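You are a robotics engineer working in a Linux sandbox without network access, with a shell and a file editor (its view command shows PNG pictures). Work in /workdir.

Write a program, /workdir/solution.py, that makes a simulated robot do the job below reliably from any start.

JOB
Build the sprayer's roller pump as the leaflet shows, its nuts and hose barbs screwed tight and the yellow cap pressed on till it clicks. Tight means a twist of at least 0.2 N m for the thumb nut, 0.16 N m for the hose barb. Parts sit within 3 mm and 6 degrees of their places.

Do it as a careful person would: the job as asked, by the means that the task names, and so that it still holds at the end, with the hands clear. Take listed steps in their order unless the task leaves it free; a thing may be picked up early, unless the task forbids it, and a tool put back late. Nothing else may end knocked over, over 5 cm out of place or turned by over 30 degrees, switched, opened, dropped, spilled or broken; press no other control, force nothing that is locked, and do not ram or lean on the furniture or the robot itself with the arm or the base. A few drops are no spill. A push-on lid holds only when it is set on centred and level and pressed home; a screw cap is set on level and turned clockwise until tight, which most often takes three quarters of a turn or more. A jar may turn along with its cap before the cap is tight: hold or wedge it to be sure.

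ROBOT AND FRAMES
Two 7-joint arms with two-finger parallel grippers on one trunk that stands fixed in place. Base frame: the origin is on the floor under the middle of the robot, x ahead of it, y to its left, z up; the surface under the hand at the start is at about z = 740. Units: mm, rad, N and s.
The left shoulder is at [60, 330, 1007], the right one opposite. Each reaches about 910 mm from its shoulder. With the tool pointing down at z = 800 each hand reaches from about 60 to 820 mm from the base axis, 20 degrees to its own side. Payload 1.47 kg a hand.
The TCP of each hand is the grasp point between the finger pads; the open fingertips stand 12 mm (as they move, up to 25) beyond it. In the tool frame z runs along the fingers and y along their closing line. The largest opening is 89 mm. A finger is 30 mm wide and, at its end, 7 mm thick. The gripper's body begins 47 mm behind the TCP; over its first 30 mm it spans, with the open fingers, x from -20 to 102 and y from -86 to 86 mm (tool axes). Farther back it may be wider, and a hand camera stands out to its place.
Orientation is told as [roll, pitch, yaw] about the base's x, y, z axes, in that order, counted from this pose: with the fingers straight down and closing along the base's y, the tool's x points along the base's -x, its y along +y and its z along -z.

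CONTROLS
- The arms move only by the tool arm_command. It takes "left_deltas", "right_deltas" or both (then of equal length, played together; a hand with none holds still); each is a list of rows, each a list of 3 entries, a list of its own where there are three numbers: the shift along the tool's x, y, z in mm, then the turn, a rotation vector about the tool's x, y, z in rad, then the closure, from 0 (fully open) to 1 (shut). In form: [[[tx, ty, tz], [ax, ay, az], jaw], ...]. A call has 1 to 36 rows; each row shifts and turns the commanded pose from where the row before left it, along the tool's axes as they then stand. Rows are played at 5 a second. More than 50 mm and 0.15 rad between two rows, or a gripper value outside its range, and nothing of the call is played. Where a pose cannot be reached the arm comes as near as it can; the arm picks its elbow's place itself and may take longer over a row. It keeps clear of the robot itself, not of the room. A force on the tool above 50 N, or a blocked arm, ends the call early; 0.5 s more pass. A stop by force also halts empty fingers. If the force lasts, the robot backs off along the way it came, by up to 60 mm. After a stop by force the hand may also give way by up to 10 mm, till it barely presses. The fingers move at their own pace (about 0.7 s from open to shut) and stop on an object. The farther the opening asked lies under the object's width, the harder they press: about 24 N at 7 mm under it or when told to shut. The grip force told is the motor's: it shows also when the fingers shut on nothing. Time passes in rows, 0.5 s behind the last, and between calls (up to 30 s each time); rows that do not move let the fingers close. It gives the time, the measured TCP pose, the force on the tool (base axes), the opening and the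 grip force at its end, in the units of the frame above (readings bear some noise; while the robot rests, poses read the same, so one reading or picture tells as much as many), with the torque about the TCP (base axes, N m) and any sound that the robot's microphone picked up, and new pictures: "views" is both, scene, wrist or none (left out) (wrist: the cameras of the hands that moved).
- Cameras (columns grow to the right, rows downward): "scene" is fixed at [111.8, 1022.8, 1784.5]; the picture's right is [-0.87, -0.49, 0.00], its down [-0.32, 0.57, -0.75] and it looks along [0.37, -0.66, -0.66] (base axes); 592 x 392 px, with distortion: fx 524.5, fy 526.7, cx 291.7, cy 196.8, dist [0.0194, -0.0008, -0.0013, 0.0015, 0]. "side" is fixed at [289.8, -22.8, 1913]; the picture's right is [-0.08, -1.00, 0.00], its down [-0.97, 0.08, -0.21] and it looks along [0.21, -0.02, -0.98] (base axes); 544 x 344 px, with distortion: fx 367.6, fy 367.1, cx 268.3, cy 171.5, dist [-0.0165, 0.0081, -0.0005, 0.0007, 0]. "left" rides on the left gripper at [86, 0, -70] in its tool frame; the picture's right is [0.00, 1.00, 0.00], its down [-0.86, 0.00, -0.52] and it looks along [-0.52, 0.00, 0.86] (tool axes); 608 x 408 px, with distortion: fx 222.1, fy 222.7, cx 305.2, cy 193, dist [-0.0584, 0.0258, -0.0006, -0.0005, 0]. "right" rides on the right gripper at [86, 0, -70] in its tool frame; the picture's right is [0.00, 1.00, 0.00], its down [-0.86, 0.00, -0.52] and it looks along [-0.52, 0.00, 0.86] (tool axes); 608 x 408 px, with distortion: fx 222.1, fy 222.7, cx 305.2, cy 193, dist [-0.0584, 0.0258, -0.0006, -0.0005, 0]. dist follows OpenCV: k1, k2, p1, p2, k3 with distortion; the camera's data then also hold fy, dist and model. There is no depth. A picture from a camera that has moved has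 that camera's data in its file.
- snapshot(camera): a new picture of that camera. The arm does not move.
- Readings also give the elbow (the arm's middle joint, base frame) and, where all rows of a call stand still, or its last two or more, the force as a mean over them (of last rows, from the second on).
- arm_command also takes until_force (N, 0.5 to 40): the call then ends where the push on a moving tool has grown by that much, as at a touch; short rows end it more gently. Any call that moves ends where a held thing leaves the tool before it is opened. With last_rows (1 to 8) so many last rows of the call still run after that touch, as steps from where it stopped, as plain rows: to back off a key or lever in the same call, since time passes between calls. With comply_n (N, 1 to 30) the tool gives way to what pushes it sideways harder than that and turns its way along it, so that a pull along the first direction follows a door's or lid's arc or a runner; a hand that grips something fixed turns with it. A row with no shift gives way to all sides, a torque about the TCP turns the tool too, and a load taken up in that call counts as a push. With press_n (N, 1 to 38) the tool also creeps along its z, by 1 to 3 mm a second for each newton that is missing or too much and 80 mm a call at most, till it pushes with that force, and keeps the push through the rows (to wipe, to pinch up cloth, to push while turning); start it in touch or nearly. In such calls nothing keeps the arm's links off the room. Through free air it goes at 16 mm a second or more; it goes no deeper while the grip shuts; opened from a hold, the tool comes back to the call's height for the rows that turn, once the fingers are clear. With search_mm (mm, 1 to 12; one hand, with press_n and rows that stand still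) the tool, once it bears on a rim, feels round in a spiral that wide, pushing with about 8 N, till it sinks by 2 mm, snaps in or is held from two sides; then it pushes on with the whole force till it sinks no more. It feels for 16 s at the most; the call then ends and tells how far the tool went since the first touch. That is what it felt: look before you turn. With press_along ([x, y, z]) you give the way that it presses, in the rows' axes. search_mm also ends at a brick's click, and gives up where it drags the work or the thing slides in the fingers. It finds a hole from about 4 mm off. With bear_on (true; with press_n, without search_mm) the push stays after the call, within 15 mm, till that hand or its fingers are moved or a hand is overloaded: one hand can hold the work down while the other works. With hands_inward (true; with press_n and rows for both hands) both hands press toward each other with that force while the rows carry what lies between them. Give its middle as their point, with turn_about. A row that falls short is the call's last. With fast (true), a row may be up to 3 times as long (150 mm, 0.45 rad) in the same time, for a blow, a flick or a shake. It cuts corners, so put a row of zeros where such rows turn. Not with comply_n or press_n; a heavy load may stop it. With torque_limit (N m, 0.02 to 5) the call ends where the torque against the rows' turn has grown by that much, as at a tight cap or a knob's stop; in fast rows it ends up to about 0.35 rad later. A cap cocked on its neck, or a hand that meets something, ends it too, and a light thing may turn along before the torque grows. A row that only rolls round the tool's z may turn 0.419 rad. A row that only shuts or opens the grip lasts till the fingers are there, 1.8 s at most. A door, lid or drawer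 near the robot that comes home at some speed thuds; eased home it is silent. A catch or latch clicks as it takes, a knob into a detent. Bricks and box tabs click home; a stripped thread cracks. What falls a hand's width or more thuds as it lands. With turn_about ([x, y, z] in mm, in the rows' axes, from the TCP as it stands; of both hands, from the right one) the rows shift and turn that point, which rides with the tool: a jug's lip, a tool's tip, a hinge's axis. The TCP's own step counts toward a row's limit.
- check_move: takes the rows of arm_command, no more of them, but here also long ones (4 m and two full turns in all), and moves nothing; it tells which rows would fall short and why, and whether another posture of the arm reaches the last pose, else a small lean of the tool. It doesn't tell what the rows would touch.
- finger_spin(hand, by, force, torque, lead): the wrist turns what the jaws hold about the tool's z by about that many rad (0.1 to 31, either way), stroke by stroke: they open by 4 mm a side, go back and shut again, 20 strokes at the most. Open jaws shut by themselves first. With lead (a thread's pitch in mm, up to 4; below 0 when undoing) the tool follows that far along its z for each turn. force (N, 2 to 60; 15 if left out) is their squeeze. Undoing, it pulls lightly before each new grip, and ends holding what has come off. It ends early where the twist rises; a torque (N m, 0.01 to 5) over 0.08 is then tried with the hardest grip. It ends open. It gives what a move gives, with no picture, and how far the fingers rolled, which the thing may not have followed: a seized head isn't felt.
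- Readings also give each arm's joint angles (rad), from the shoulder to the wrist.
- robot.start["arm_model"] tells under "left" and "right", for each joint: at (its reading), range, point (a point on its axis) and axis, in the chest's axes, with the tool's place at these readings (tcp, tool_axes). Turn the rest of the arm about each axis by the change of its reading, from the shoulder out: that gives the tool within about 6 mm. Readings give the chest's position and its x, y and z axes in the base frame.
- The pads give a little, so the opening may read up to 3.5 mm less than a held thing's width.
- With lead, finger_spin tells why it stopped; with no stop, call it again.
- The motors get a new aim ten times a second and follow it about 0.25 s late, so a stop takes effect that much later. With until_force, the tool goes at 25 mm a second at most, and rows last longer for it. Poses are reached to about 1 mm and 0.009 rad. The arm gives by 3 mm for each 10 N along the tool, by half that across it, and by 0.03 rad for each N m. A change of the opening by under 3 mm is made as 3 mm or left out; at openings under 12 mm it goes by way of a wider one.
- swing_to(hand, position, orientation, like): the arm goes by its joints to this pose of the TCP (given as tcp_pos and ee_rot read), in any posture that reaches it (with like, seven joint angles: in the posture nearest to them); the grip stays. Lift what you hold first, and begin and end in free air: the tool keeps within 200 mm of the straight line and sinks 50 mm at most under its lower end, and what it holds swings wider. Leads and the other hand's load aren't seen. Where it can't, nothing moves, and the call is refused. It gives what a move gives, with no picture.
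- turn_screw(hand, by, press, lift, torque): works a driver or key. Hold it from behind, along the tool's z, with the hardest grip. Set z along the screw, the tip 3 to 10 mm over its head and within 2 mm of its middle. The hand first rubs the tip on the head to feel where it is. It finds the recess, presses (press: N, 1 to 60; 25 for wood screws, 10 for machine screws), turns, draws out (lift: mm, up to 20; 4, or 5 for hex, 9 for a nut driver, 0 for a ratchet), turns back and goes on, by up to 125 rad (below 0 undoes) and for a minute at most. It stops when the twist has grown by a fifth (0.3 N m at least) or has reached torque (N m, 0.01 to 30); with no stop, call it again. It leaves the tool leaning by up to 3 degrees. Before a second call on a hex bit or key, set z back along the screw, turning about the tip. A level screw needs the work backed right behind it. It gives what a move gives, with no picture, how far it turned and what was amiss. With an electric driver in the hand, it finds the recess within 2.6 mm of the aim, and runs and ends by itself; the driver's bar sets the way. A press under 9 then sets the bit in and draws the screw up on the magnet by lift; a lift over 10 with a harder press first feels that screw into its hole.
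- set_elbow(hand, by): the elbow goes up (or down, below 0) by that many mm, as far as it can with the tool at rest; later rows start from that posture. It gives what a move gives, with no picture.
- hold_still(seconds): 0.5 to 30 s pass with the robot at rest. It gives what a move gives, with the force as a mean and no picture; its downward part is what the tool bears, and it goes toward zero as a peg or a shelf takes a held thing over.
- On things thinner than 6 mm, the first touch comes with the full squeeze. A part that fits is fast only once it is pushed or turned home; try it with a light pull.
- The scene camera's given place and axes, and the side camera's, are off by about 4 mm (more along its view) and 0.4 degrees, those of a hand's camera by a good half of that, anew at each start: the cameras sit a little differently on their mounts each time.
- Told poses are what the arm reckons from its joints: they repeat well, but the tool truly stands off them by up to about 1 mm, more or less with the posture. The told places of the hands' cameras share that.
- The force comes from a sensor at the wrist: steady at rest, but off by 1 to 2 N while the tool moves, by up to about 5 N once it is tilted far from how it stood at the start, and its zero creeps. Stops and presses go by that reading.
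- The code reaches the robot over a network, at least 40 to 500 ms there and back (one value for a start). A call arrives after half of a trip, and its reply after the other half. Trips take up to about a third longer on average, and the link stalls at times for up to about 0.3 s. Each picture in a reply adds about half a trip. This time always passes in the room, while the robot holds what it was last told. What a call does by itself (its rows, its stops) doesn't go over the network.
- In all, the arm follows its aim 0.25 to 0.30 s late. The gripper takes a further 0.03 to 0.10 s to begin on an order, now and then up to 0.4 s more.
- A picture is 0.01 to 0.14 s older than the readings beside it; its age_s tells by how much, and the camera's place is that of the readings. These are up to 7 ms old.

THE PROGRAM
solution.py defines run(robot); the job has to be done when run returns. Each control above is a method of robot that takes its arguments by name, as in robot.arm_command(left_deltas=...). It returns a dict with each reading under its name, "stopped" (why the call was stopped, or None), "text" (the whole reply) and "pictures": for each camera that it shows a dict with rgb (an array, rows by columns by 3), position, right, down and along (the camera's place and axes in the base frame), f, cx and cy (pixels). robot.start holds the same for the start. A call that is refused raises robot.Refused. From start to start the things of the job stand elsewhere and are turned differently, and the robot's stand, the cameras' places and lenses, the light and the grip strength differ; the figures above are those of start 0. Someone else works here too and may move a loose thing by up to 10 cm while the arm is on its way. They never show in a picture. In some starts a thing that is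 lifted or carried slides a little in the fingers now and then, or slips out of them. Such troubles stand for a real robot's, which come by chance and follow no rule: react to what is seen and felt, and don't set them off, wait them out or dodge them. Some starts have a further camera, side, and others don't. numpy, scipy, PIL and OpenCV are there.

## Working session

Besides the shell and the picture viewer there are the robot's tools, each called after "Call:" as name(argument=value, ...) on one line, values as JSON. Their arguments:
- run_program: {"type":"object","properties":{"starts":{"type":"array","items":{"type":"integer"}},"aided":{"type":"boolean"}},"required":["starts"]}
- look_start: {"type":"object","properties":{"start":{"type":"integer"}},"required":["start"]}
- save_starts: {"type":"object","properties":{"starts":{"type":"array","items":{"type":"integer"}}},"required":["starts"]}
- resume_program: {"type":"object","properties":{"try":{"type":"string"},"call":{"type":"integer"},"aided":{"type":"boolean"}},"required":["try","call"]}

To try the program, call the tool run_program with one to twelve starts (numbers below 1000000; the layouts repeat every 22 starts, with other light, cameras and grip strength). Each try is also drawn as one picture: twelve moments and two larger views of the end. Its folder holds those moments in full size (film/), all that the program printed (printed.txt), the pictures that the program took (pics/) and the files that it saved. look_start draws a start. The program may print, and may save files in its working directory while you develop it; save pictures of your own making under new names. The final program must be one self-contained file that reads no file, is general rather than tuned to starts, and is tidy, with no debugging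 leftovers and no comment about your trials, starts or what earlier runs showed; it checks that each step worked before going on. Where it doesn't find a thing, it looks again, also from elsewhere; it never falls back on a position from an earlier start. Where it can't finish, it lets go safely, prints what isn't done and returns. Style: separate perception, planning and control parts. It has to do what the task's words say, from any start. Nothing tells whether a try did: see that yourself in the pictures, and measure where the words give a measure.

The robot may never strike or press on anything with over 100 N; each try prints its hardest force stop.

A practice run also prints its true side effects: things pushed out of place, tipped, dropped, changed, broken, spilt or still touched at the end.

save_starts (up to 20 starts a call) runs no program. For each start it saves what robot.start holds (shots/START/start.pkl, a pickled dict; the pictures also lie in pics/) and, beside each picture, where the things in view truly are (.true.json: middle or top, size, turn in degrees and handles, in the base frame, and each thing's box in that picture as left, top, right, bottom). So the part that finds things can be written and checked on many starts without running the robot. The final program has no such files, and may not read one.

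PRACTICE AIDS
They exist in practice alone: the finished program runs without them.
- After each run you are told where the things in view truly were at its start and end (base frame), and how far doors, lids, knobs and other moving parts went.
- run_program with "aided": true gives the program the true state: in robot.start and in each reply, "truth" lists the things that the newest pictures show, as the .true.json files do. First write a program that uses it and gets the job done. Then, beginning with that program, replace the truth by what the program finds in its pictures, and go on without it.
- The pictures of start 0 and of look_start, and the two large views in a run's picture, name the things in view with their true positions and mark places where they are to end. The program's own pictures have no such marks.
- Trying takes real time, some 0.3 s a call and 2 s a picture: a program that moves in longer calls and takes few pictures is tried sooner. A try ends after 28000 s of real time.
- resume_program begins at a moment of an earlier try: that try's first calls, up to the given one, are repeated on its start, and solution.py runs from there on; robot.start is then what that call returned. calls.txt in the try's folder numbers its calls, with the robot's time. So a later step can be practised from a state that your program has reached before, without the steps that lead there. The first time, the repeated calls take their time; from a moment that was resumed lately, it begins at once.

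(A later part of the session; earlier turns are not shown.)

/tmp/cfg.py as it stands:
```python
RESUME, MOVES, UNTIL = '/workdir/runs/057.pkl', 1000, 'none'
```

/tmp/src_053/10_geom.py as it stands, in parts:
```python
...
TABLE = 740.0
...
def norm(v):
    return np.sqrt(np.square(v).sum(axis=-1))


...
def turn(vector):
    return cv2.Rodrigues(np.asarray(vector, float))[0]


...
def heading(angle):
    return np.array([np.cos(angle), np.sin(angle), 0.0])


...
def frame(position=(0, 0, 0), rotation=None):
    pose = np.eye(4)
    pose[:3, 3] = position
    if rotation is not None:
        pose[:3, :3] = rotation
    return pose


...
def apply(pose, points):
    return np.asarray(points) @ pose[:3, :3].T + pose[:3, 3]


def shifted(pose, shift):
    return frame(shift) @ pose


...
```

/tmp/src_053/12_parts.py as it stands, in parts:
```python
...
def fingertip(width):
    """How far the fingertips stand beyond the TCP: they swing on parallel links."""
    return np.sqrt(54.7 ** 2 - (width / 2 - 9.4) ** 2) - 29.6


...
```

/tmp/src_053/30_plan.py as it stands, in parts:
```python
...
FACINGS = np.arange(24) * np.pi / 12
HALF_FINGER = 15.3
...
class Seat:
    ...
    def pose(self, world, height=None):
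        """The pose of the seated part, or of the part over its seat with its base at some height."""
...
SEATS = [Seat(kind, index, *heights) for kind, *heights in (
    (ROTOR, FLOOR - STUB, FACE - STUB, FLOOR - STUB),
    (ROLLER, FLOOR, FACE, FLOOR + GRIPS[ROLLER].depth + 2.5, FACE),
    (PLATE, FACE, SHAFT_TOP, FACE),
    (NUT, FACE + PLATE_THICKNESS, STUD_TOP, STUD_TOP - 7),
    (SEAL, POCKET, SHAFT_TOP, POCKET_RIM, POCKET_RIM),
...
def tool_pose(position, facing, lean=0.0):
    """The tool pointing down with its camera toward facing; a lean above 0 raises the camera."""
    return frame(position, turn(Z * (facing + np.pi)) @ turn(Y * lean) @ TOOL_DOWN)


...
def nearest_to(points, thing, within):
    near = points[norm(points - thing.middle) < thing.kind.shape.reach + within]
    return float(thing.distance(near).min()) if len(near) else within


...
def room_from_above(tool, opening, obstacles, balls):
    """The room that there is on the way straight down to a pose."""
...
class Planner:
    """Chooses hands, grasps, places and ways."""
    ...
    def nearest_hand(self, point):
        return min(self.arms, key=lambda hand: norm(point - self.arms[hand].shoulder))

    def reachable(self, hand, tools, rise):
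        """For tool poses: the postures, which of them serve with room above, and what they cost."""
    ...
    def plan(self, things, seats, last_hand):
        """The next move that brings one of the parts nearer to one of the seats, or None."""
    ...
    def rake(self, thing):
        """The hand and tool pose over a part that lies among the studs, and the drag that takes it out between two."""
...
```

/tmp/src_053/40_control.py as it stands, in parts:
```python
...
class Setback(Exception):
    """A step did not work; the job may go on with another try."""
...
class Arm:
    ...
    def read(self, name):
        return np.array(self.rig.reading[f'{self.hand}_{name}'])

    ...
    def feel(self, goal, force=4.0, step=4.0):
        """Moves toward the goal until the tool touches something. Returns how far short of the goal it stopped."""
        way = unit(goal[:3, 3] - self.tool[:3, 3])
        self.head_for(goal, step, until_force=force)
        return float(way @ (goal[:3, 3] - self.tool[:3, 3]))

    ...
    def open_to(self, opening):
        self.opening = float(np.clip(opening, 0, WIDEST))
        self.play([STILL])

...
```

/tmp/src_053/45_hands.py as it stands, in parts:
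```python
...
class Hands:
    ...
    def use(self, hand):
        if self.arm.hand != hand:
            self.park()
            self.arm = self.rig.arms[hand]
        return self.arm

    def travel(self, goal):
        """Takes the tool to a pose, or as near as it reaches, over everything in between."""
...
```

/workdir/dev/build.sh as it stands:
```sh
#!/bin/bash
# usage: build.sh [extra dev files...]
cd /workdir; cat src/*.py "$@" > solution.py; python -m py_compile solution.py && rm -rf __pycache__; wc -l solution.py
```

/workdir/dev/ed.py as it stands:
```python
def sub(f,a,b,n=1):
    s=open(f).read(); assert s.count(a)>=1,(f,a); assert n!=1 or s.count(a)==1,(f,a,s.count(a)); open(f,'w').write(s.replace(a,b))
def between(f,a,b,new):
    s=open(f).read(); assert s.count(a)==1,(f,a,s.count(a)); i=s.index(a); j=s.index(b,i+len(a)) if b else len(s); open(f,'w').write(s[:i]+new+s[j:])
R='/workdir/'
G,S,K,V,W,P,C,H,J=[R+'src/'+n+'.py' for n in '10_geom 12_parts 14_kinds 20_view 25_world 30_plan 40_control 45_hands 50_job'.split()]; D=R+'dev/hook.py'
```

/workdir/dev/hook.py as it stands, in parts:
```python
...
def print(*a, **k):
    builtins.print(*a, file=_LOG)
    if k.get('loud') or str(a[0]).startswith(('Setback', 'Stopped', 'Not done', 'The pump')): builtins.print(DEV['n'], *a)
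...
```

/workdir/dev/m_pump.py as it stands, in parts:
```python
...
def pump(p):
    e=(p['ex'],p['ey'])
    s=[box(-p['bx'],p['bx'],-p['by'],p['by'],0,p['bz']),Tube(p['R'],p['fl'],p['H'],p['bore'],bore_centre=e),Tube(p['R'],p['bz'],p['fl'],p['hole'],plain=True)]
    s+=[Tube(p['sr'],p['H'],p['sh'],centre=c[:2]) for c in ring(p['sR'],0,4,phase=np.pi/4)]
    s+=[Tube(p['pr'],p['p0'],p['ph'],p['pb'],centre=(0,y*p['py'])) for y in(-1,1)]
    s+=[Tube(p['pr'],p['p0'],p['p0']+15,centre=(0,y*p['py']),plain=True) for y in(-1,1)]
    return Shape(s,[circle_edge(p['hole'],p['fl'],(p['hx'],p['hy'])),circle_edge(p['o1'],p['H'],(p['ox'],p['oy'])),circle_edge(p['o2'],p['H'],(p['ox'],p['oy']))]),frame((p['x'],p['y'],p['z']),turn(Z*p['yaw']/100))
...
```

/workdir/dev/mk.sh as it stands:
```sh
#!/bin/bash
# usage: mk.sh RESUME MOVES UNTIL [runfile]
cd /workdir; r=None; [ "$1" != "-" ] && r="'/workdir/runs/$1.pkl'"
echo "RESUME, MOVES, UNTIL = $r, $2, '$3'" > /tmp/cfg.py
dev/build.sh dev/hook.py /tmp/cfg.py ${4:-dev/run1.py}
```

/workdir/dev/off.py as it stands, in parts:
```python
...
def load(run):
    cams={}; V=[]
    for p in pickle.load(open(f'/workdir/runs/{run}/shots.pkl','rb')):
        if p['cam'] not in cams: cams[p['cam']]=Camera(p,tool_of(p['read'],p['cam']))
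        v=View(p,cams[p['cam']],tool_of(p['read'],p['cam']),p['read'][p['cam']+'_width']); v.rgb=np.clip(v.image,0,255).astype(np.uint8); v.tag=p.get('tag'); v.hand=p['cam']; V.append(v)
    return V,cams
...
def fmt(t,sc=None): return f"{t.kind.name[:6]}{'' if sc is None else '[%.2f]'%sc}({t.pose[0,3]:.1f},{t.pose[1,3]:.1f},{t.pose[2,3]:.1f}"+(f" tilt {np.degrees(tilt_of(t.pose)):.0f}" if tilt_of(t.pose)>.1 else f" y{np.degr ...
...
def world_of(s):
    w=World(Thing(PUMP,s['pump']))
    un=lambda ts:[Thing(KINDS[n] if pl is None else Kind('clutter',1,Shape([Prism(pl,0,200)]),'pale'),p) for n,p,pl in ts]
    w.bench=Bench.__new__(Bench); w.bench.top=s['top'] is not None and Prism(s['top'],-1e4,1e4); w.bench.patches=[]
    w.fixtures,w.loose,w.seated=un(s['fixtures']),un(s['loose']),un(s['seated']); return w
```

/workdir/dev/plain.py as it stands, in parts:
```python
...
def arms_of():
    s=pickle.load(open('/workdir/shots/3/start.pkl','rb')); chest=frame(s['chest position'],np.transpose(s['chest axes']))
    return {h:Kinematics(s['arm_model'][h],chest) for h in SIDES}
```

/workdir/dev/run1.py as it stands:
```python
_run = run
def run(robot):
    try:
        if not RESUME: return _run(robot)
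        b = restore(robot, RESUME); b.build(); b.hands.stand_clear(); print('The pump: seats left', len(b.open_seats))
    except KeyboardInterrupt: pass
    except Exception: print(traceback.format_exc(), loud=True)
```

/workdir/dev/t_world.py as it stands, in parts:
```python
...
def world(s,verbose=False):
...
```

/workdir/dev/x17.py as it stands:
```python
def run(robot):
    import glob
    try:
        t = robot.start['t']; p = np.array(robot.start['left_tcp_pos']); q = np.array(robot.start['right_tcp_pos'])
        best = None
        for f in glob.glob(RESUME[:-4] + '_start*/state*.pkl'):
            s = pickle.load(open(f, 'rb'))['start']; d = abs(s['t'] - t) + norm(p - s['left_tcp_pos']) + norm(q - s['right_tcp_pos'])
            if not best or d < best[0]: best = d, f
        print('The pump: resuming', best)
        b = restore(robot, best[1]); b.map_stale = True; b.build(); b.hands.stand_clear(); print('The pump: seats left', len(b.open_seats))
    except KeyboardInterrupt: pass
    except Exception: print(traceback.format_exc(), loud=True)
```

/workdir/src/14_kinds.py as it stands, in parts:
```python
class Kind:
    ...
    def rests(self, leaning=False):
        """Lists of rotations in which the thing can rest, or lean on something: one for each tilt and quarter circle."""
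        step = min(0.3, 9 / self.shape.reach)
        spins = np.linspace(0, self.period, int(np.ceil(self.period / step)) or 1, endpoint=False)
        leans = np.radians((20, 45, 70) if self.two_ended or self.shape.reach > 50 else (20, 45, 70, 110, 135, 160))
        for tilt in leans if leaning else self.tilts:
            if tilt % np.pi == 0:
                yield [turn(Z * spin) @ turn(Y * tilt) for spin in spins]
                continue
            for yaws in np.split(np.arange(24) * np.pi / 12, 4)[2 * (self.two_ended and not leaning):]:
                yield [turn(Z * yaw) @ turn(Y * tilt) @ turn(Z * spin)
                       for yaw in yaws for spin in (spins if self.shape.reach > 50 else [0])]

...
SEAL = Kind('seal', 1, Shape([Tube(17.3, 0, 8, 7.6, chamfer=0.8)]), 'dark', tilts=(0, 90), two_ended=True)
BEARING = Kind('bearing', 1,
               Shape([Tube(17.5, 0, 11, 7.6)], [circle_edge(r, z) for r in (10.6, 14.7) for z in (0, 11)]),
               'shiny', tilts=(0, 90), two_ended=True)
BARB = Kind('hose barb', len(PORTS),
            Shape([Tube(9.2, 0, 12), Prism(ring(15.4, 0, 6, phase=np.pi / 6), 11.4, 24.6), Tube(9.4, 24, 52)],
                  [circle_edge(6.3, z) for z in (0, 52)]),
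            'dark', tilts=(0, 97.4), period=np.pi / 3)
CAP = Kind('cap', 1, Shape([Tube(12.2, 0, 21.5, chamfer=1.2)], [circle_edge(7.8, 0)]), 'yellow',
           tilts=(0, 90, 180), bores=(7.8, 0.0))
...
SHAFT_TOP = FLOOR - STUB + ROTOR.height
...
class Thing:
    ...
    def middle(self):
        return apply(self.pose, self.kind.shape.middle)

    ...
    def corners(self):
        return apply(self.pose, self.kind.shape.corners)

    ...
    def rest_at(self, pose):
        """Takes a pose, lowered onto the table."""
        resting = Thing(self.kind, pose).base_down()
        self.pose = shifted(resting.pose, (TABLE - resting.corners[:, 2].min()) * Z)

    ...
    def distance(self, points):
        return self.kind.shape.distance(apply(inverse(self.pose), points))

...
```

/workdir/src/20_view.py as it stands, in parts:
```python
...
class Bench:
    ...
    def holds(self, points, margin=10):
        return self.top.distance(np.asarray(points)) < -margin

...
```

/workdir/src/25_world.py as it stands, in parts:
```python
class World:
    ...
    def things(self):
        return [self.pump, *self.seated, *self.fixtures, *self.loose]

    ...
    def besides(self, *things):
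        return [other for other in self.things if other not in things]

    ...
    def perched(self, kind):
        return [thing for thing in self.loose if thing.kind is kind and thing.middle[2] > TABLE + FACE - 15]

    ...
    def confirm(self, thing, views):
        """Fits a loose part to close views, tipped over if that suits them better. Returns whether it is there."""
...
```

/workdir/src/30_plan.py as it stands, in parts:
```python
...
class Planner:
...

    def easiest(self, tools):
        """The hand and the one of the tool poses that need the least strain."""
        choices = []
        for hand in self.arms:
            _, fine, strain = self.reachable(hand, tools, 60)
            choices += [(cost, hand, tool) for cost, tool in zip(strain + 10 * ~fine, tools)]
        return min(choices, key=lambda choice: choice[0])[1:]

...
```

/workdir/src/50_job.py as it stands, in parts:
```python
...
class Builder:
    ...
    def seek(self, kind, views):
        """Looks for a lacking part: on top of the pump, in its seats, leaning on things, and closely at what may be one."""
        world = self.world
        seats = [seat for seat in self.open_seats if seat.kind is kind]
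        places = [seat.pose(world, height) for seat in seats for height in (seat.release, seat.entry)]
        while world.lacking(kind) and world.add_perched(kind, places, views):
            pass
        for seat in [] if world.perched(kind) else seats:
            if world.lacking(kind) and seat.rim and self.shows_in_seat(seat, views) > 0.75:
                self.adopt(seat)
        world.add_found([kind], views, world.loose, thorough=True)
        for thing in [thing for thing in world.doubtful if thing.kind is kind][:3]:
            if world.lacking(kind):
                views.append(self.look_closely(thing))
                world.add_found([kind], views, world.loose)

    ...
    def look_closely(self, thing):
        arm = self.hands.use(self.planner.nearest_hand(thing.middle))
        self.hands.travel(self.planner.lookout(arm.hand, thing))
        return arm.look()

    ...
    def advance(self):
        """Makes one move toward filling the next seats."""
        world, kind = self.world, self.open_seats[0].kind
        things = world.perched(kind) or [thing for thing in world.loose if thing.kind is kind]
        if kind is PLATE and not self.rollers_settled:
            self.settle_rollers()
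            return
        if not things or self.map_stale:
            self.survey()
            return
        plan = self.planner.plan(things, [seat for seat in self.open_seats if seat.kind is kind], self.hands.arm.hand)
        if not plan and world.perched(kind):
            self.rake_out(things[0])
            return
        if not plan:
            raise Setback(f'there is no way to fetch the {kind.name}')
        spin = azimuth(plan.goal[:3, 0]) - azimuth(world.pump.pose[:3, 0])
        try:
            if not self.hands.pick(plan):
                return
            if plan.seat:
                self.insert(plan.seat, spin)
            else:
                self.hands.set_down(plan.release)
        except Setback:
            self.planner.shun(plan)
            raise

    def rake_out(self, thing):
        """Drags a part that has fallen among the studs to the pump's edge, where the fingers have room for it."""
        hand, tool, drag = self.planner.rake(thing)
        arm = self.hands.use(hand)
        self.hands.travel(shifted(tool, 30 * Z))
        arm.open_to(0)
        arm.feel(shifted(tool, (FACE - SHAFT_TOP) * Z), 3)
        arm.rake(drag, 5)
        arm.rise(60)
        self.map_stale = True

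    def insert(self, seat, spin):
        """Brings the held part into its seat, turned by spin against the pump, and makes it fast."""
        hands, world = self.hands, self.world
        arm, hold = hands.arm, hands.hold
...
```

```bash
cd /workdir; cp -r src /tmp/src_060; cat src/25_world.py; sed -n 1,58p src/12_parts.py; grep -n "^FACE\|^SHAFT_TOP\|SHAFT_TOP =\|FACE,\|TABLE =" src/1*.py | head; sed -n '/^class Thing/,/^def /p' src/14_kinds.py src/10_geom.py | head -90
```

```text
class World:
    """What is known of the bench: the pump, the parts in it, the loose parts, and the things to keep clear of."""

    def __init__(self, pump):
        self.pump, self.bench = pump, None
        self.fixtures, self.clutter, self.seated, self.loose, self.doubtful = [], [], [], [], []

    @property
    def things(self):
        return [self.pump, *self.seated, *self.fixtures, *self.loose]

    @property
    def rotor(self):
        return next(thing for thing in self.seated if thing.kind is ROTOR)

    def besides(self, *things):
        return [other for other in self.things if other not in things]

    def lacking(self, kind):
        return kind.count - sum(thing.kind is kind for thing in self.things)

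    def trust(self, point):
        """How much a find at a point counts: nothing off the table or in the leaflet, less amid unknown things."""
        in_leaflet = any(other.distance(point) < 3 for other in self.fixtures if other.kind is TENT)
        if in_leaflet or not self.bench.holds(point):
            return 0.0
        return 0.8 if any(patch.distance(point) < 20 for patch in self.clutter) else 1.0

    def add_found(self, kinds, views, into, thorough=False):
        """Looks for things of some kinds in the views and adds as many as are lacking."""
        for _, group in itertools.groupby(kinds, key=lambda kind: kind.colour):
            group = [kind for kind in group if self.lacking(kind)]
            enough = sum(map(self.lacking, group))
            if enough:
                for score, thing in detect(group, views, self.things, self.trust, enough, thorough):
                    (into if score > LIKELY and self.lacking(thing.kind) else self.doubtful).append(thing)

    def add_perched(self, kind, places, views):
        """Looks for a part that has come to rest on top of the pump or sticks at one of the places. Returns success."""
        close = best_views(apply(self.pump.pose, (SHAFT_TOP + 5) * Z), views, [], 8)
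        thing, score = find_perched(kind, places, self.pump, close, self.things)
        self.loose += [thing] * int(score > PERCHED)
        return score > PERCHED

    def perched(self, kind):
        return [thing for thing in self.loose if thing.kind is kind and thing.middle[2] > TABLE + FACE - 15]

    def map_bench(self, views):
        """Finds everything on the bench that is not yet in the pump."""
        self.bench = Bench(views)
        self.fixtures, self.clutter, self.loose, self.doubtful = self.bench.leaflet(), [], [], []
        self.add_found((ROLLER_RACK, ROTOR_BLOCK), views, self.fixtures)
        for thorough in (False, True):
            self.add_found(LARGE_PARTS, views, self.loose, thorough)
        self.clutter = self.bench.clutter(self.things)
        self.add_found(SMALL_PARTS, views, self.loose)
        self.fixtures += self.bench.clutter(self.things)

    def confirm(self, thing, views):
        """Fits a loose part to close views, tipped over if that suits them better. Returns whether it is there."""
        others = self.besides(thing)
        edges = examine(thing, views, others, 3.0)[0]
        for rival in list(thing.other_rests()) if thing.kind.bores else []:
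            if (more := examine(rival, views, others)[0]) > edges + 0.1:
                thing.pose, edges = rival.pose, more
        points = apply(thing.pose, thing.kind.spots[0][1])
        bare = np.concatenate([view.mask('table').take(view.places(points[view.sees(points)])) for view in views])
        return edges > 0.4 and len(bare) > len(points) / 4 and bare.mean() < 0.2

    def end_face_share(self, thing, views):
        """How much of a sunken part's end face shows in its colour; what is hidden counts half."""
        colour, radius = END_FACES[thing.kind]
        points = apply(thing.pose, ring(radius, thing.kind.height, 24))
        return colour_share(colour, points[None], views, self.besides(thing)).mean()

    def locate_rollers(self, views):
        """Finds where each seated roller stands in its slot."""
        offsets = {thing: [] for thing in self.seated if thing.kind is ROLLER}
        for view in views:
            self.locate_pump([view])
            for roller, seen in offsets.items():
                top = bright_disc(apply(roller.pose, ROLLER.height * Z), 8.2, view, [self.pump, self.rotor])
                seen += [] if top is None else [top - self.rotor.middle]
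        for roller, seen in offsets.items():
            if seen:
                roller.pose[:2, 3] = (self.rotor.middle + np.median(seen, axis=0))[:2]

    def calibrate(self, views):
        """Finds how a camera sits on its mount, from its views of the bare pump body from all sides."""
        for _ in range(5):
            self.pump.pose[2, 3] = TABLE
            fit([self.pump], resting_spread(self.pump, height=0.05), views, spans=(12, 9, 7, 5, 3.5, 2.5, 1.5, 1.5),
                camera=views[0].camera)

    def locate_pump(self, views, others=()):
        """Fits the pump and the parts in it to the views, as one piece but for the rotor's turn and a little play."""
        things = [self.pump] + [thing for thing in self.seated if thing.kind in (ROTOR, PLATE)]
        spread = np.kron(np.ones((len(things),) * 2), np.diag([2.0, 2.0, 1.5, 0, 0, 0]) ** 2)
        play = {PUMP: (0.01, 0.002), ROTOR: (0.15, 0.1), PLATE: (0.3, 0.01)}
        spread += block_diag(*[np.diag([shift, shift, 0.05, 0.001, 0.001, spin]) ** 2
                               for shift, spin in (play[thing.kind] for thing in things)])
        before = self.pump.pose
        borne_out = fit(things, spread, views, [*self.besides(*things), *others], spans=(3, 2.5, 1.5, 1.5))
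        for thing in self.seated:
            if thing not in things:
                thing.pose = self.pump.pose @ inverse(before) @ thing.pose
        return borne_out


# The pump body stands on the table; x points away from the side that bears the lettering.
BASE_TOP, FLOOR, FACE, STUD_TOP, PORT_TOP = 8.0, 30.6, 75.5, 98.4, 56.1
BORE_RADIUS, BORE_CENTRE = 44.6, (-2.0, 0.0)
STUDS = ring(58.0, 0, 4, phase=np.pi / 4)
PORTS = np.array([[0, 100.0, 0], [0, -100.0, 0]])
SLOTS, SLOT_RADIUS = 8, 32.8
STUB, PLATE_THICKNESS, POCKET_FLOOR, BOSS_TOP = 18.0, 8.0, 7.6, 24.0
THREAD_LENGTH = 11.0

BODY = Shape(
    [box(-78.3, 78.3, -133.3, 133.3, 0, BASE_TOP),
     Tube(67.6, BASE_TOP, FACE, BORE_RADIUS, bore_centre=BORE_CENTRE),
     Tube(60, BASE_TOP, FLOOR, 7.7, plain=True)]
    + [Tube(3.8, FACE, STUD_TOP, centre=stud[:2]) for stud in STUDS]
    + [Tube(18.5, BASE_TOP, PORT_TOP, 10.3, centre=port[:2]) for port in PORTS]
    + [Tube(14, BASE_TOP, 42, centre=port[:2] * share, plain=True) for port in PORTS for share in (0.75, 1)]
    + [Tube(7, BASE_TOP, 13, centre=(x, y), plain=True) for x in (-66, 66) for y in (-121, 121)],
    [circle_edge(7.7, FLOOR), circle_edge(48.8, FACE), circle_edge(51.2, FACE)])
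RACK = Shape([box(-47.5, 47.5, -89.5, 89.5, 0, 15)],
             holes=[Tube(10.1, 4, 15, centre=(25 * i, 22 * j)) for i in (-1, 1) for j in (-3, -1, 1, 3)])
BLOCK = Shape([box(-42.5, 42.5, -42.5, 42.5, 0, 24.3)], holes=[Tube(8.3, 2, 24.3)])

# The leaflet leans on a stand. A wedge round both is drawn out along its foot edge; LEAFLET_STANDING sets it up.
LEAFLET_WIDTH = 431.0
LEAFLET = Shape([Prism([(-2, 0), (197, 0), (172, 270), (116, 270)], -LEAFLET_WIDTH / 2, LEAFLET_WIDTH / 2)])
LEAFLET_STANDING = frame(rotation=turn(X * np.pi / 2))


def fingertip(width):
    """How far the fingertips stand beyond the TCP: they swing on parallel links."""
    return np.sqrt(54.7 ** 2 - (width / 2 - 9.4) ** 2) - 29.6


# The gripper's solids are drawn out along the tool's x; GRIPPER_IN_TOOL takes them to the tool frame.
GRIPPER_IN_TOOL = frame(rotation=np.column_stack([Y, Z, X]))
CAMERA_IN_TOOL, CAMERA_SIGHT = np.array([86.0, 0.0, -70.0]), unit([-0.52, 0.0, 0.86])


@functools.lru_cache(maxsize=None)
def gripper(width):
    """The gripper at an opening in whole mm. The first four solids are the fingers."""
    half, tip = width / 2, fingertip(width)
    pads = [box(*sorted(side * (half + y) for y in (0, thick)), tip - back, tip - front, -15.3, 15.3)
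            for thick, front, back in ((7, 0, 12), (13.5, 12, 50)) for side in (-1, 1)]
    link = np.array([(half + 14, tip - 42), (half + 3, tip - 50), (45, -92), (66 + half / 2, tip - 80)])
    links = [Prism(link, -12, 12), Prism(link[::-1] * [-1, 1], -12, 12)]
    body = [box(-55, 55, -85, -47, -24, 30), box(-52, 52, -150, -85, -37, 38), box(-19, 19, -123, -84, -59, -37)]
    camera = [box(-15, 15, -102, -63, 78, 113), box(-8, 8, -130, -85, 38, 78)]
    return Shape(pads + links + body + camera)


@functools.lru_cache(maxsize=None)
def gripper_skin(width):
    """Points on the fingers, and on the rest of the gripper, in the tool frame."""
    skins = []
    for index, solid in enumerate(gripper(width).solids):
src/10_geom.py:8:TABLE = 740.0
src/12_parts.py:4:BASE_TOP, FLOOR, FACE, STUD_TOP, PORT_TOP = 8.0, 30.6, 75.5, 98.4, 56.1
src/12_parts.py:14:     Tube(67.6, BASE_TOP, FACE, BORE_RADIUS, bore_centre=BORE_CENTRE),
src/12_parts.py:16:    + [Tube(3.8, FACE, STUD_TOP, centre=stud[:2]) for stud in STUDS]
src/14_kinds.py:45:              ('pale', ring(59, FACE, 24), 0.5),
src/14_kinds.py:77:SHAFT_TOP = FLOOR - STUB + ROTOR.height
class Thing:
    """A thing of some kind at a pose."""

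    def __init__(self, kind, pose):
        self.kind, self.pose = kind, pose

    @property
    def middle(self):
        return apply(self.pose, self.kind.shape.middle)

    @property
    def axis(self):
        return self.pose[:3, 2]

    @property
    def corners(self):
        return apply(self.pose, self.kind.shape.corners)

    def base_down(self):
        """The same thing, with the lower of two like ends counted as its base."""
        flipped = self.kind.two_ended and self.axis[2] < 0
        return Thing(self.kind, self.pose @ frame(self.kind.height * Z, turn(X * np.pi))) if flipped else self

    def rest_at(self, pose):
        """Takes a pose, lowered onto the table."""
        resting = Thing(self.kind, pose).base_down()
        self.pose = shifted(resting.pose, (TABLE - resting.corners[:, 2].min()) * Z)

    def other_rests(self):
        """The thing in the same place, tipped into the other ways in which it might rest."""
        across = unit(np.cross(Z, self.axis)) if abs(self.axis[2]) < 0.99 else X
        tilts = [tilt * side for tilt in self.kind.tilts for side in (1, -1)[:1 + (0 < tilt < np.pi)]]
        for tilt in tilts:
            if abs(tilt - tilt_of(self.pose)) > 0.2 and (np.sin(tilt) ** 2 > 0.5) == (abs(self.axis[2]) < 0.7):
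                other = Thing(self.kind, turned(self.pose, across * (tilt - tilt_of(self.pose)), self.middle))
                other.pose = shifted(other.pose, (self.corners[:, 2].min() - other.corners[:, 2].min()) * Z)
                yield other

    def slid(self):
        """A lying thing, slid some way along its length to either side."""
        way = unit(self.axis * [1, 1, 0]) * self.kind.height
        return [Thing(self.kind, shifted(self.pose, share * way)) for share in (-0.4, -0.2, 0.2, 0.4)
                if abs(self.axis[2]) < 0.5]

    def distance(self, points):
        return self.kind.shape.distance(apply(inverse(self.pose), points))

    def hides(self, points, eye):
        back = inverse(self.pose)
        return self.kind.shape.hides(apply(back, points), apply(back, eye))


# ======================================================================================================================
# Geometry
# ======================================================================================================================

X, Y, Z = np.eye(3)
TABLE = 740.0
SKIN = 0.25
TOOL_DOWN = np.diag([-1.0, 1.0, -1.0])


def norm(v):
```

```bash
cd /workdir; cat > /tmp/e1.py <<'E'
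exec(open('/workdir/dev/ed.py').read())
sub(P,'''    def easiest(self, tools):
''','''    def nudge(self, thing):
        """Like rake, for a part on the table that no grasp fits: the drag takes it into the open, or nearer."""
        others, skin = self.world.besides(thing), apply(thing.pose, thing.kind.skin) + 3 * Z
        top = np.append(thing.middle[:2], thing.corners[:, 2].max())
        hand = self.nearest_hand(top)
        tools = [tool_pose(top, facing, lean) @ frame([HALF_FINGER * (lean > 0), 0, -fingertip(0)])
                 for lean in (0, 0.4, 0.8) for facing in FACINGS]
        tools = list(itertools.compress(tools, self.reachable(hand, tools, 40)[1]))

        def cost(drag):
            clearance = min(other.distance(top + drag + 20 * Z) for other in others)
            return max(norm((top + drag - self.arms[hand].shoulder)[:2]), 640) - min(clearance, 70)

        drags = [drag for drag in (35 * heading(facing) for facing in FACINGS) if self.world.bench.holds(top + drag, 20)
                 and all(nearest_to(skin + share * drag, other, 1) > 0 for other in others for share in (0.5, 1))]
        for drag, tool in itertools.product(sorted(drags, key=cost)[:6], tools):
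            if all(room_from_above(shifted(tool, share * drag), 0, others, None) > 0 for share in (0, 1)):
                return hand, shifted(tool, (TABLE + SHAFT_TOP - top[2]) * Z), drag
        return None

    def easiest(self, tools):
''')
sub(J,'''        if not plan and world.perched(kind):
            self.rake_out(things[0])
            return
        if not plan:
            raise Setback(f'there is no way to fetch the {kind.name}')
''','''        if not plan:
            self.rake_out(things[0])
            return
''')
between(J,'    def rake_out(','        arm.rake(drag','''    def rake_out(self, thing):
        """Drags a part that the fingers cannot take to where they have room for it."""
        if self.world.perched(thing.kind):
            move = self.planner.rake(thing)
        else:
            move = self.world.confirm(thing, [self.look_closely(thing)]) and self.planner.nudge(thing)
        if not move:
            raise Setback(f'there is no way to fetch the {thing.kind.name}')
        hand, tool, drag = move
        arm = self.hands.use(hand)
        self.hands.travel(shifted(tool, 30 * Z))
        arm.open_to(0)
        arm.feel(shifted(tool, (thing.corners[:, 2].min() - TABLE - SHAFT_TOP) * Z), 3)
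''')
sub(J,'''"""Looks for a lacking part: on top of the pump, in its seats, leaning on things, and closely at what may be one."""''','''"""Looks for a lacking part: on the pump, in its seats, leaning on things, and closely at what may be one."""''')
sub(K,'''"""Lists of rotations in which the thing can rest, or lean on something: one for each tilt and quarter circle."""''','''"""Lists of rotations in which the thing can rest, or lean on something: one a tilt and quarter circle."""''')
E
python /tmp/e1.py; awk 'length>120{print FILENAME": "FNR}' src/*.py; cat dev/plain.py; grep -n "def holds" -A6 src/20_view.py
cat > /tmp/p6.py <<'E'
exec(open('/workdir/dev/plain.py').read())
import time
s=pickle.load(open('/workdir/runs/059_start3/state1026.pkl','rb'))
w=world_of(s); P=Planner(w,arms_of()); thing=[t for t in w.loose if t.kind is SEAL][0]
t0=time.time(); r=P.nudge(thing); print(time.time()-t0, r)
print([fmt(t) for t in w.things])
if r:
    thing.rest_at(frame(thing.pose[:3,3]+r[2])); p=P.plan([thing],[x for x in SEATS if x.kind is SEAL],'left'); print(p and (p.hand,p.seat))
E
python /tmp/p6.py
```

```text
exec(open('/workdir/dev/off.py').read())
import json
MOUNT=frame(CAMERA_IN_TOOL,Rotation.from_matrix(np.column_stack([[0,1,0],[-.857,0,-.515],[-.515,0,.857]])).as_matrix())
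def pic(run,name):
    p=json.load(open(f'/workdir/runs/{run}/pics/{name}.json')); p['rgb']=cv2.imread(f'/workdir/runs/{run}/pics/{name}.png')[...,::-1].copy()
    R=Rotation.from_matrix(np.column_stack([p['right'],p['down'],p['along']])).as_matrix()
    return p,frame(p['position'],R)@inverse(MOUNT)
def names(run,a,b):
    return [n for n in sorted((f.split('/')[-1][:-4] for f in glob.glob(f'/workdir/runs/{run}/pics/*t.png')),key=lambda n:int(n.split('_')[0])) if a<=int(n.split('_')[0])<=b]
def views_of(run,ns,cams,width=89):
    V=[]
    for n in ns:
        p,tool=pic(run,n); h=n.split('_')[1]
        if h not in cams: cams[h]=Camera(p,tool)
        v=View(p,cams[h],tool,width); v.rgb=np.clip(v.image,0,255).astype(np.uint8); v.hand=h; v.name=n; V.append(v)
    return V
def start_world(run):
    cams={}; V0=views_of(run,['000_left','000_right'],cams); pump=detect([PUMP],V0,[])[0][1]; w=World(pump)
    V=views_of(run,names(run,1,60)[:20],cams)
    w.calibrate(V[6:10]); w.calibrate(V[16:20])
    for v in V: v.remount()
    return w,V,cams
def arms_of():
    s=pickle.load(open('/workdir/shots/3/start.pkl','rb')); chest=frame(s['chest position'],np.transpose(s['chest axes']))
    return {h:Kinematics(s['arm_model'][h],chest) for h in SIDES}
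494:    def holds(self, points, margin=10):
495-        return self.top.distance(np.asarray(points)) < -margin
496-
497-    def leaflet(self):
498-        """The leaflet is known by its foot edge, with covered table behind it and bare table before and beside it."""
499-        half, finds = LEAFLET_WIDTH / 2 - self.PITCH, []
500-        for yaw in np.radians(np.arange(-45, 46)):
2.4155826568603516 None
['pump b(600.3,49.2,739.8 y-0.3)', 'rotor(600.8,49.7,752.3 y-3.8)', 'roller(633.5,48.9,770.4)', 'roller(624.7,72.7,770.4)', 'roller(601.4,83.1,770.3)', 'roller(577.2,75.8,770.3)', 'roller(567.5,50.4,770.4)', 'roller(576.7,26.8,770.4)', 'roller(599.7,16.7,770.4)', 'roller(623.5,25.4,770.4)', 'end pl(600.9,49.2,815.2 y0.3)', 'thumb (641.5,90.0,823.3)', 'thumb (559.6,90.5,823.3)', 'thumb (559.1,8.5,823.3)', 'thumb (641.1,8.0,823.3)', 'leafle(783.0,95.1,740.0 tilt 90)', 'rack(559.1,-210.5,740.2 y0.0)', 'block(422.4,213.8,740.1 y-11.1)', 'clutte(0.0,0.0,740.0)', 'clutte(0.0,0.0,740.0)', 'clutte(0.0,0.0,740.0)', 'cap(574.8,210.8,740.3)', 'bearin(530.2,276.6,740.0)', 'hose b(552.3,-343.7,756.2 tilt 97)', 'hose b(434.0,37.5,757.1 tilt 98)', 'seal(681.5,76.7,748.2 tilt 24)']
```

```bash
cd /workdir; cat > /tmp/p7.py <<'E'
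exec(open('/workdir/dev/plain.py').read())
s=pickle.load(open('/workdir/runs/059_start3/state1026.pkl','rb'))
w=world_of(s); self=Planner(w,arms_of()); thing=[t for t in w.loose if t.kind is SEAL][0]
others, skin = self.world.besides(thing), apply(thing.pose, thing.kind.skin) + 3 * Z
top = np.append(thing.middle[:2], thing.corners[:, 2].max())
hand = self.nearest_hand(top)
tools = [tool_pose(top, facing, lean) @ frame([HALF_FINGER * (lean > 0), 0, -fingertip(0)]) for lean in (0, 0.4, 0.8) for facing in FACINGS]
fine=self.reachable(hand, tools, 40)[1]; print(fine.astype(int))
print(np.round([room_from_above(t,0,others,None) for t in tools],1))
for f in FACINGS:
    d=35*heading(f); print(d.round(), [round(min(nearest_to(skin + share * d, o, 1) for o in others),1) for share in (.5,1)], min((round(float(o.distance(top+d+20*Z)),1),o.kind.name) for o in others),
       np.round([room_from_above(shifted(t,d),0,others,None) for t in tools[:24:2]],0))
E
python /tmp/p7.py
```

```text
[1 1 1 1 1 1 1 1 1 1 0 0 1 1 1 1 1 1 1 1 1 1 1 1 1 1 1 1 1 1 1 0 0 0 0 0 0 0 0 1 1 1 1 1 1 1 1 1 1 1 1 1 1 0 0 0 0 0 0 0 0 0 0 0 0 1 1 1 1 1 0 0]
[ -2.   -4.8  -8.7  -9.   -8.4  -9.2  -8.9  -8.4  -9.2  -9.2  -8.6  -8.4  -6.1  -9.6  -8.9  -8.9  -8.4  -9.2  -8.5  -8.4  -9.2  -9.2  -8.6  -8.4  -8.7 -11.3
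 -11.1  -9.1 -10.2 -10.9  -9.2  -9.1  -8.4  -7.8  -7.8  -8.5 -10.4  -9.8 -10.5  -9.4  -7.8  -9.   -8.4  -8.7  -9.1 -10.5 -10.8  -9.1 -17.3 -17.1 -17.3 -17.1
 -16.7 -17.3 -16.4 -12.9  -7.5   0.9  -0.3  -3.8  -3.9  -2.9  -3.7  -3.6  -1.4  -0.2  -6.7  -8.6 -16.2 -14.8 -17.2 -16.8]
[35.  0.  0.] [1, 1] (52.4, 'pump body') [-8.  1. -1. -7.  2. -2. -2. -2. -1. -7.  2. -2.]
[34.  9.  0.] [1, 1] (51.5, 'pump body') [-7.  2. -2. -8. -4.  5. -2. -1. -5. -8.  2. -1.]
[30. 17.  0.] [1, 1] (49.0, 'pump body') [-3.  6. -1. -8. -8.  5. -2. -5. -7. -8. -5.  3.]
[25. 25.  0.] [1, 1] (45.2, 'pump body') [ 2. 11.  1. -8. -9.  4. -2. -7. -4. -8. -9.  4.]
[18. 30.  0.] [1, 1] (40.9, 'pump body') [  8.  15.   3.  -9.  -9.  -5.   2. -11.  -3.  -9.  -8.   1.]
[ 9. 34.  0.] [1, 1] (37.2, 'pump body') [ 5. 12.  2. -9. -8. -7.  3. -9. -4. -8. -8. -7.]
[ 0. 35.  0.] [1, 1] (35.0, 'pump body') [-0.  5. -2. -8. -9. -9. -6. -9. -7. -9. -9. -8.]
[-9. 34.  0.] [1, 0.3] (28.1, 'pump body') [ -9.  -3.  -7.  -8.  -8.  -9.  -9. -10.  -8.  -8.  -8.  -8.]
[-17.  30.   0.] [0.3, -1.9] (19.4, 'pump body') [ -8.  -9.  -9.  -9.  -8.  -9.  -8. -10.  -9.  -9.  -8.  -9.]
[-25.  25.   0.] [-4.2, -7.4] (10.3, 'pump body') [-13.  -8. -10. -13. -11. -11. -13. -10. -10. -13. -11. -11.]
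[-30.  17.   0.] [-8.4, -12.0] (1.4, 'pump body') [-15. -16. -15. -16. -16. -16. -15. -16. -15. -16. -16. -16.]
[-34.   9.   0.] [-11.3, -12.0] (-6.6, 'pump body') [-15. -16. -15. -15. -14. -16. -15. -16. -15. -15. -13. -16.]
[-35.   0.   0.] [-12.3, -11.8] (-12.1, 'pump body') [-16. -15. -16. -14. -13. -14. -16. -15. -16. -13. -13. -14.]
[-34.  -9.   0.] [-12.4, -11.9] (-9.5, 'pump body') [-16. -16. -16. -13. -13. -15. -16. -16. -16. -13. -13. -15.]
[-30. -17.   0.] [-12.3, -11.8] (-10.7, 'pump body') [-16. -16. -16. -13. -13. -16. -16. -16. -16. -13. -13. -16.]
[-25. -25.   0.] [-11.8, -12.3] (-9.6, 'pump body') [-16. -16. -16. -13. -16. -16. -16. -16. -16. -13. -16. -16.]
[-18. -30.   0.] [-9.7, -12.4] (-2.3, 'pump body') [-16. -16. -16. -16. -16. -16. -16. -16. -16. -16. -16. -16.]
[ -9. -34.   0.] [-5.9, -10.6] (6.4, 'pump body') [-11. -16. -16. -13. -16. -15. -11. -16. -16. -13. -16. -15.]
[ -0. -35.   0.] [-1.5, -1.9] (15.5, 'pump body') [ -2. -10. -11. -10. -11.  -9.  -8. -10. -11. -10. -11.  -8.]
[  9. -34.   0.] [1, 1] (24.4, 'pump body') [ 5. -9. -8. -8. -9. -8. -8. -9. -8. -8. -9. -8.]
[ 18. -30.   0.] [1, 1] (32.7, 'pump body') [ 7. -4. -9. -6. -9. -9. -7. -5. -9. -8. -9. -6.]
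[ 25. -25.   0.] [1, 1] (39.9, 'pump body') [ 1.  1. -6. -5. -5. -2. -9. -4. -6. -5. -5.  2.]
[ 30. -18.   0.] [1, 1] (45.9, 'pump body') [ -4.   5.  -6.  -1.  -1.  -2. -11.  -2.  -6.  -0.  -1.   2.]
[34. -9.  0.] [1, 1] (50.4, 'pump body') [-7.  2. -5. -4.  0. -2. -8. -2. -5. -4.  0. -1.]
```

```bash
cd /workdir; cat > /tmp/e2.py <<'E'
exec(open('/workdir/dev/ed.py').read())
sub(P,'''        tools = [tool_pose(top, facing, lean) @ frame([HALF_FINGER * (lean > 0), 0, -fingertip(0)])
                 for lean in (0, 0.4, 0.8) for facing in FACINGS]
''','''        tools = [tool_pose(top, facing, lean) @ frame([aside, 0, -fingertip(0)]) for facing in FACINGS
                 for lean, aside in ((0, 0), (0, -14), (0, 14), (0.4, 14), (0.8, 14))]
''')
sub(P,"sorted(drags, key=cost)[:6]","sorted(drags, key=cost)[:8]")
E
python /tmp/e2.py; python /tmp/p6.py
```

```text
0.1676342487335205 ('left', array([[  1.  ,  -0.  ,   0.  , 697.1 ],
       [ -0.  ,  -1.  ,   0.  ,  76.56],
       [  0.  ,   0.  ,  -1.  , 887.89],
       [  0.  ,   0.  ,   0.  ,   1.  ]]), array([-9.06, 33.81,  0.  ]))
['pump b(600.3,49.2,739.8 y-0.3)', 'rotor(600.8,49.7,752.3 y-3.8)', 'roller(633.5,48.9,770.4)', 'roller(624.7,72.7,770.4)', 'roller(601.4,83.1,770.3)', 'roller(577.2,75.8,770.3)', 'roller(567.5,50.4,770.4)', 'roller(576.7,26.8,770.4)', 'roller(599.7,16.7,770.4)', 'roller(623.5,25.4,770.4)', 'end pl(600.9,49.2,815.2 y0.3)', 'thumb (641.5,90.0,823.3)', 'thumb (559.6,90.5,823.3)', 'thumb (559.1,8.5,823.3)', 'thumb (641.1,8.0,823.3)', 'leafle(783.0,95.1,740.0 tilt 90)', 'rack(559.1,-210.5,740.2 y0.0)', 'block(422.4,213.8,740.1 y-11.1)', 'clutte(0.0,0.0,740.0)', 'clutte(0.0,0.0,740.0)', 'clutte(0.0,0.0,740.0)', 'cap(574.8,210.8,740.3)', 'bearin(530.2,276.6,740.0)', 'hose b(552.3,-343.7,756.2 tilt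 97)', 'hose b(434.0,37.5,757.1 tilt 98)', 'seal(681.5,76.7,748.2 tilt 24)']
None
```

```bash
cd /workdir; sed -i 's/\[:2\]), 640) - min(clearance, 70)/[:2]), 740) - min(clearance, 70)/' src/30_plan.py
cat > /tmp/p8.py <<'E'
exec(open('/workdir/dev/plain.py').read())
import time, multiprocessing as mp
s=pickle.load(open('/workdir/runs/059_start3/state1026.pkl','rb'))
def trial(seed):
    rng=np.random.default_rng(seed)
    w=world_of(s); P=Planner(w,arms_of()); thing=[t for t in w.loose if t.kind is SEAL][0]
    if seed:
        kind=[SEAL,BEARING,BARB,CAP][seed%4]; thing=[t for t in w.loose if t.kind is kind][0]
        while True:
            xy=w.pump.middle[:2]+rng.uniform(-140,140,2)*[1,1.2] if seed<90 else np.array([rng.uniform(800,960),rng.uniform(-450,-150)])
            thing.pose=frame([*xy,0],turn(Z*rng.uniform(0,7))@turn(Y*rng.choice(kind.tilts))); thing.rest_at(thing.pose)
            if w.pump.distance(apply(thing.pose,kind.skin)).min()<0: thing.pose=shifted(thing.pose,8.5*Z)
            d=min(o.distance(apply(thing.pose,kind.skin)).min() for o in w.besides(thing))
            if d>0 and w.bench.holds(thing.middle,10) and (seed>=90 or w.pump.distance(thing.middle+25*Z)<40): break
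    out=[fmt(thing)]
    for k in range(5):
        p=P.plan([thing],[x for x in SEATS if x.kind is thing.kind],'left')
        if p and p.thing is thing: return out+['OK']
        r=P.nudge(thing)
        if not r: return out+['STUCK']
        out.append(r[2][:2].round().tolist()); thing.pose=shifted(thing.pose,r[2])
    return out+['MANY']
with mp.Pool(8) as pool:
    R=pool.map(trial,range(110),1)
for r in R:
    if r[1:]!=['OK']: print(r)
print(sum(r[1:]==['OK'] for r in R),len(R))
E
nproc; time python /tmp/p8.py
```

```text
2
['seal(681.5,76.7,748.2 tilt 24)', [35.0, 0.0], 'OK']
['hose b(631.0,132.5,748.5 y13.1)', [30.0, 17.0], 'OK']
['bearin(957.7,-287.0,740.0)', 'STUCK']
['hose b(951.0,-194.6,740.0 y29.0)', 'STUCK']
['bearin(951.0,-342.2,740.0)', 'STUCK']
['bearin(902.1,-152.6,757.5 tilt 90)', 'STUCK']
104 110
real	2m50.358s
user	5m23.494s
sys	0m0.709s
```

```bash
cd /workdir; python - <<'E'
import pickle
s=pickle.load(open('/workdir/runs/059_start3/state1026.pkl','rb'))['start']; print(s['t'],s['left_tcp_pos'],s['right_tcp_pos'])
E
sed -n 1020,1032p runs/059_start3/calls.txt | cut -c1-200; dev/mk.sh 059 99 none dev/x17.py
```

```text
1999.7 [600.1, 48.9, 899.7] [331.2, -479.6, 1020.2]
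1020 1993.5 s swing_to
1021 1993.7 s snapshot
1022 1996.6 s swing_to
1023 1996.8 s snapshot
1024 1999.7 s swing_to
1025 1999.9 s snapshot
1026 2032.7 s swing_to
1027 2033.0 s snapshot
1028 2035.7 s swing_to
1029 2035.9 s snapshot
1030 2037.8 s swing_to
1031 2038.0 s snapshot
1032 2040.7 s swing_to
2516 solution.py
```

Call:
resume_program(try="059_start3", call=1025)

```text
start 3: the program ran to its end; ended at 3024 s after 500 calls; force stops 0; side effects: none; picture: runs/061_start3/film.png
truly, at the start (base frame, mm): slotted rotor middle [429.0, 292.0, 792.0], turned -167.0 degrees; pump roller middle [657.0, -178.0, 762.0], turned 48.0 degrees; pump roller middle [709.0, -231.0, 762.0], turned -75.0 degrees; pump roller middle [414.0, -67.0, 762.0], turned -100.0 degrees; pump roller middle [632.0, -301.0, 762.0], turned 96.0 degrees; pump roller middle [474.0, -191.0, 762.0], turned 129.0 degrees; pump roller middle [433.0, -300.0, 762.0], turned -5.0 degrees; pump roller middle [883.0, -169.0, 762.0], turned 3.0 degrees; pump roller middle [734.0, 4.0, 762.0], turned 45.0 degrees; end plate middle [654.0, 487.0, 752.0], turned -153.0 degrees; shaft seal middle [675.0, 242.0, 744.0], turned 23.0 degrees; pump bearing middle [532.0, 275.0, 745.0], turned -84.0 degrees; thumb nut middle [652.0, -252.0, 751.0], turned -61.0 degrees; thumb nut middle [383.0, -194.0, 751.0], turned -34.0 degrees; thumb nut middle [744.0, -292.0, 751.0], turned 25.0 degrees; thumb nut middle [737.0, -171.0, 751.0], turned -177.0 degrees
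truly, at the end (base frame, mm): 
0 The pump: resuming (np.float64(26.40646463265231), '/workdir/runs/059_start3/state1026.pkl')
1078 Setback: the fingers missed the seal.
1252 Setback: the seal does not go in.
1323 Setback: the seal does not go in.
1327 Setback: something is in the way of the seal.
1396 Setback: the seal does not go in.
1400 Setback: something is in the way of the seal.
1467 Setback: the seal does not go in.
1524 Setback: the fingers touched something by the seal.
1526 The pump: seats left 5
```

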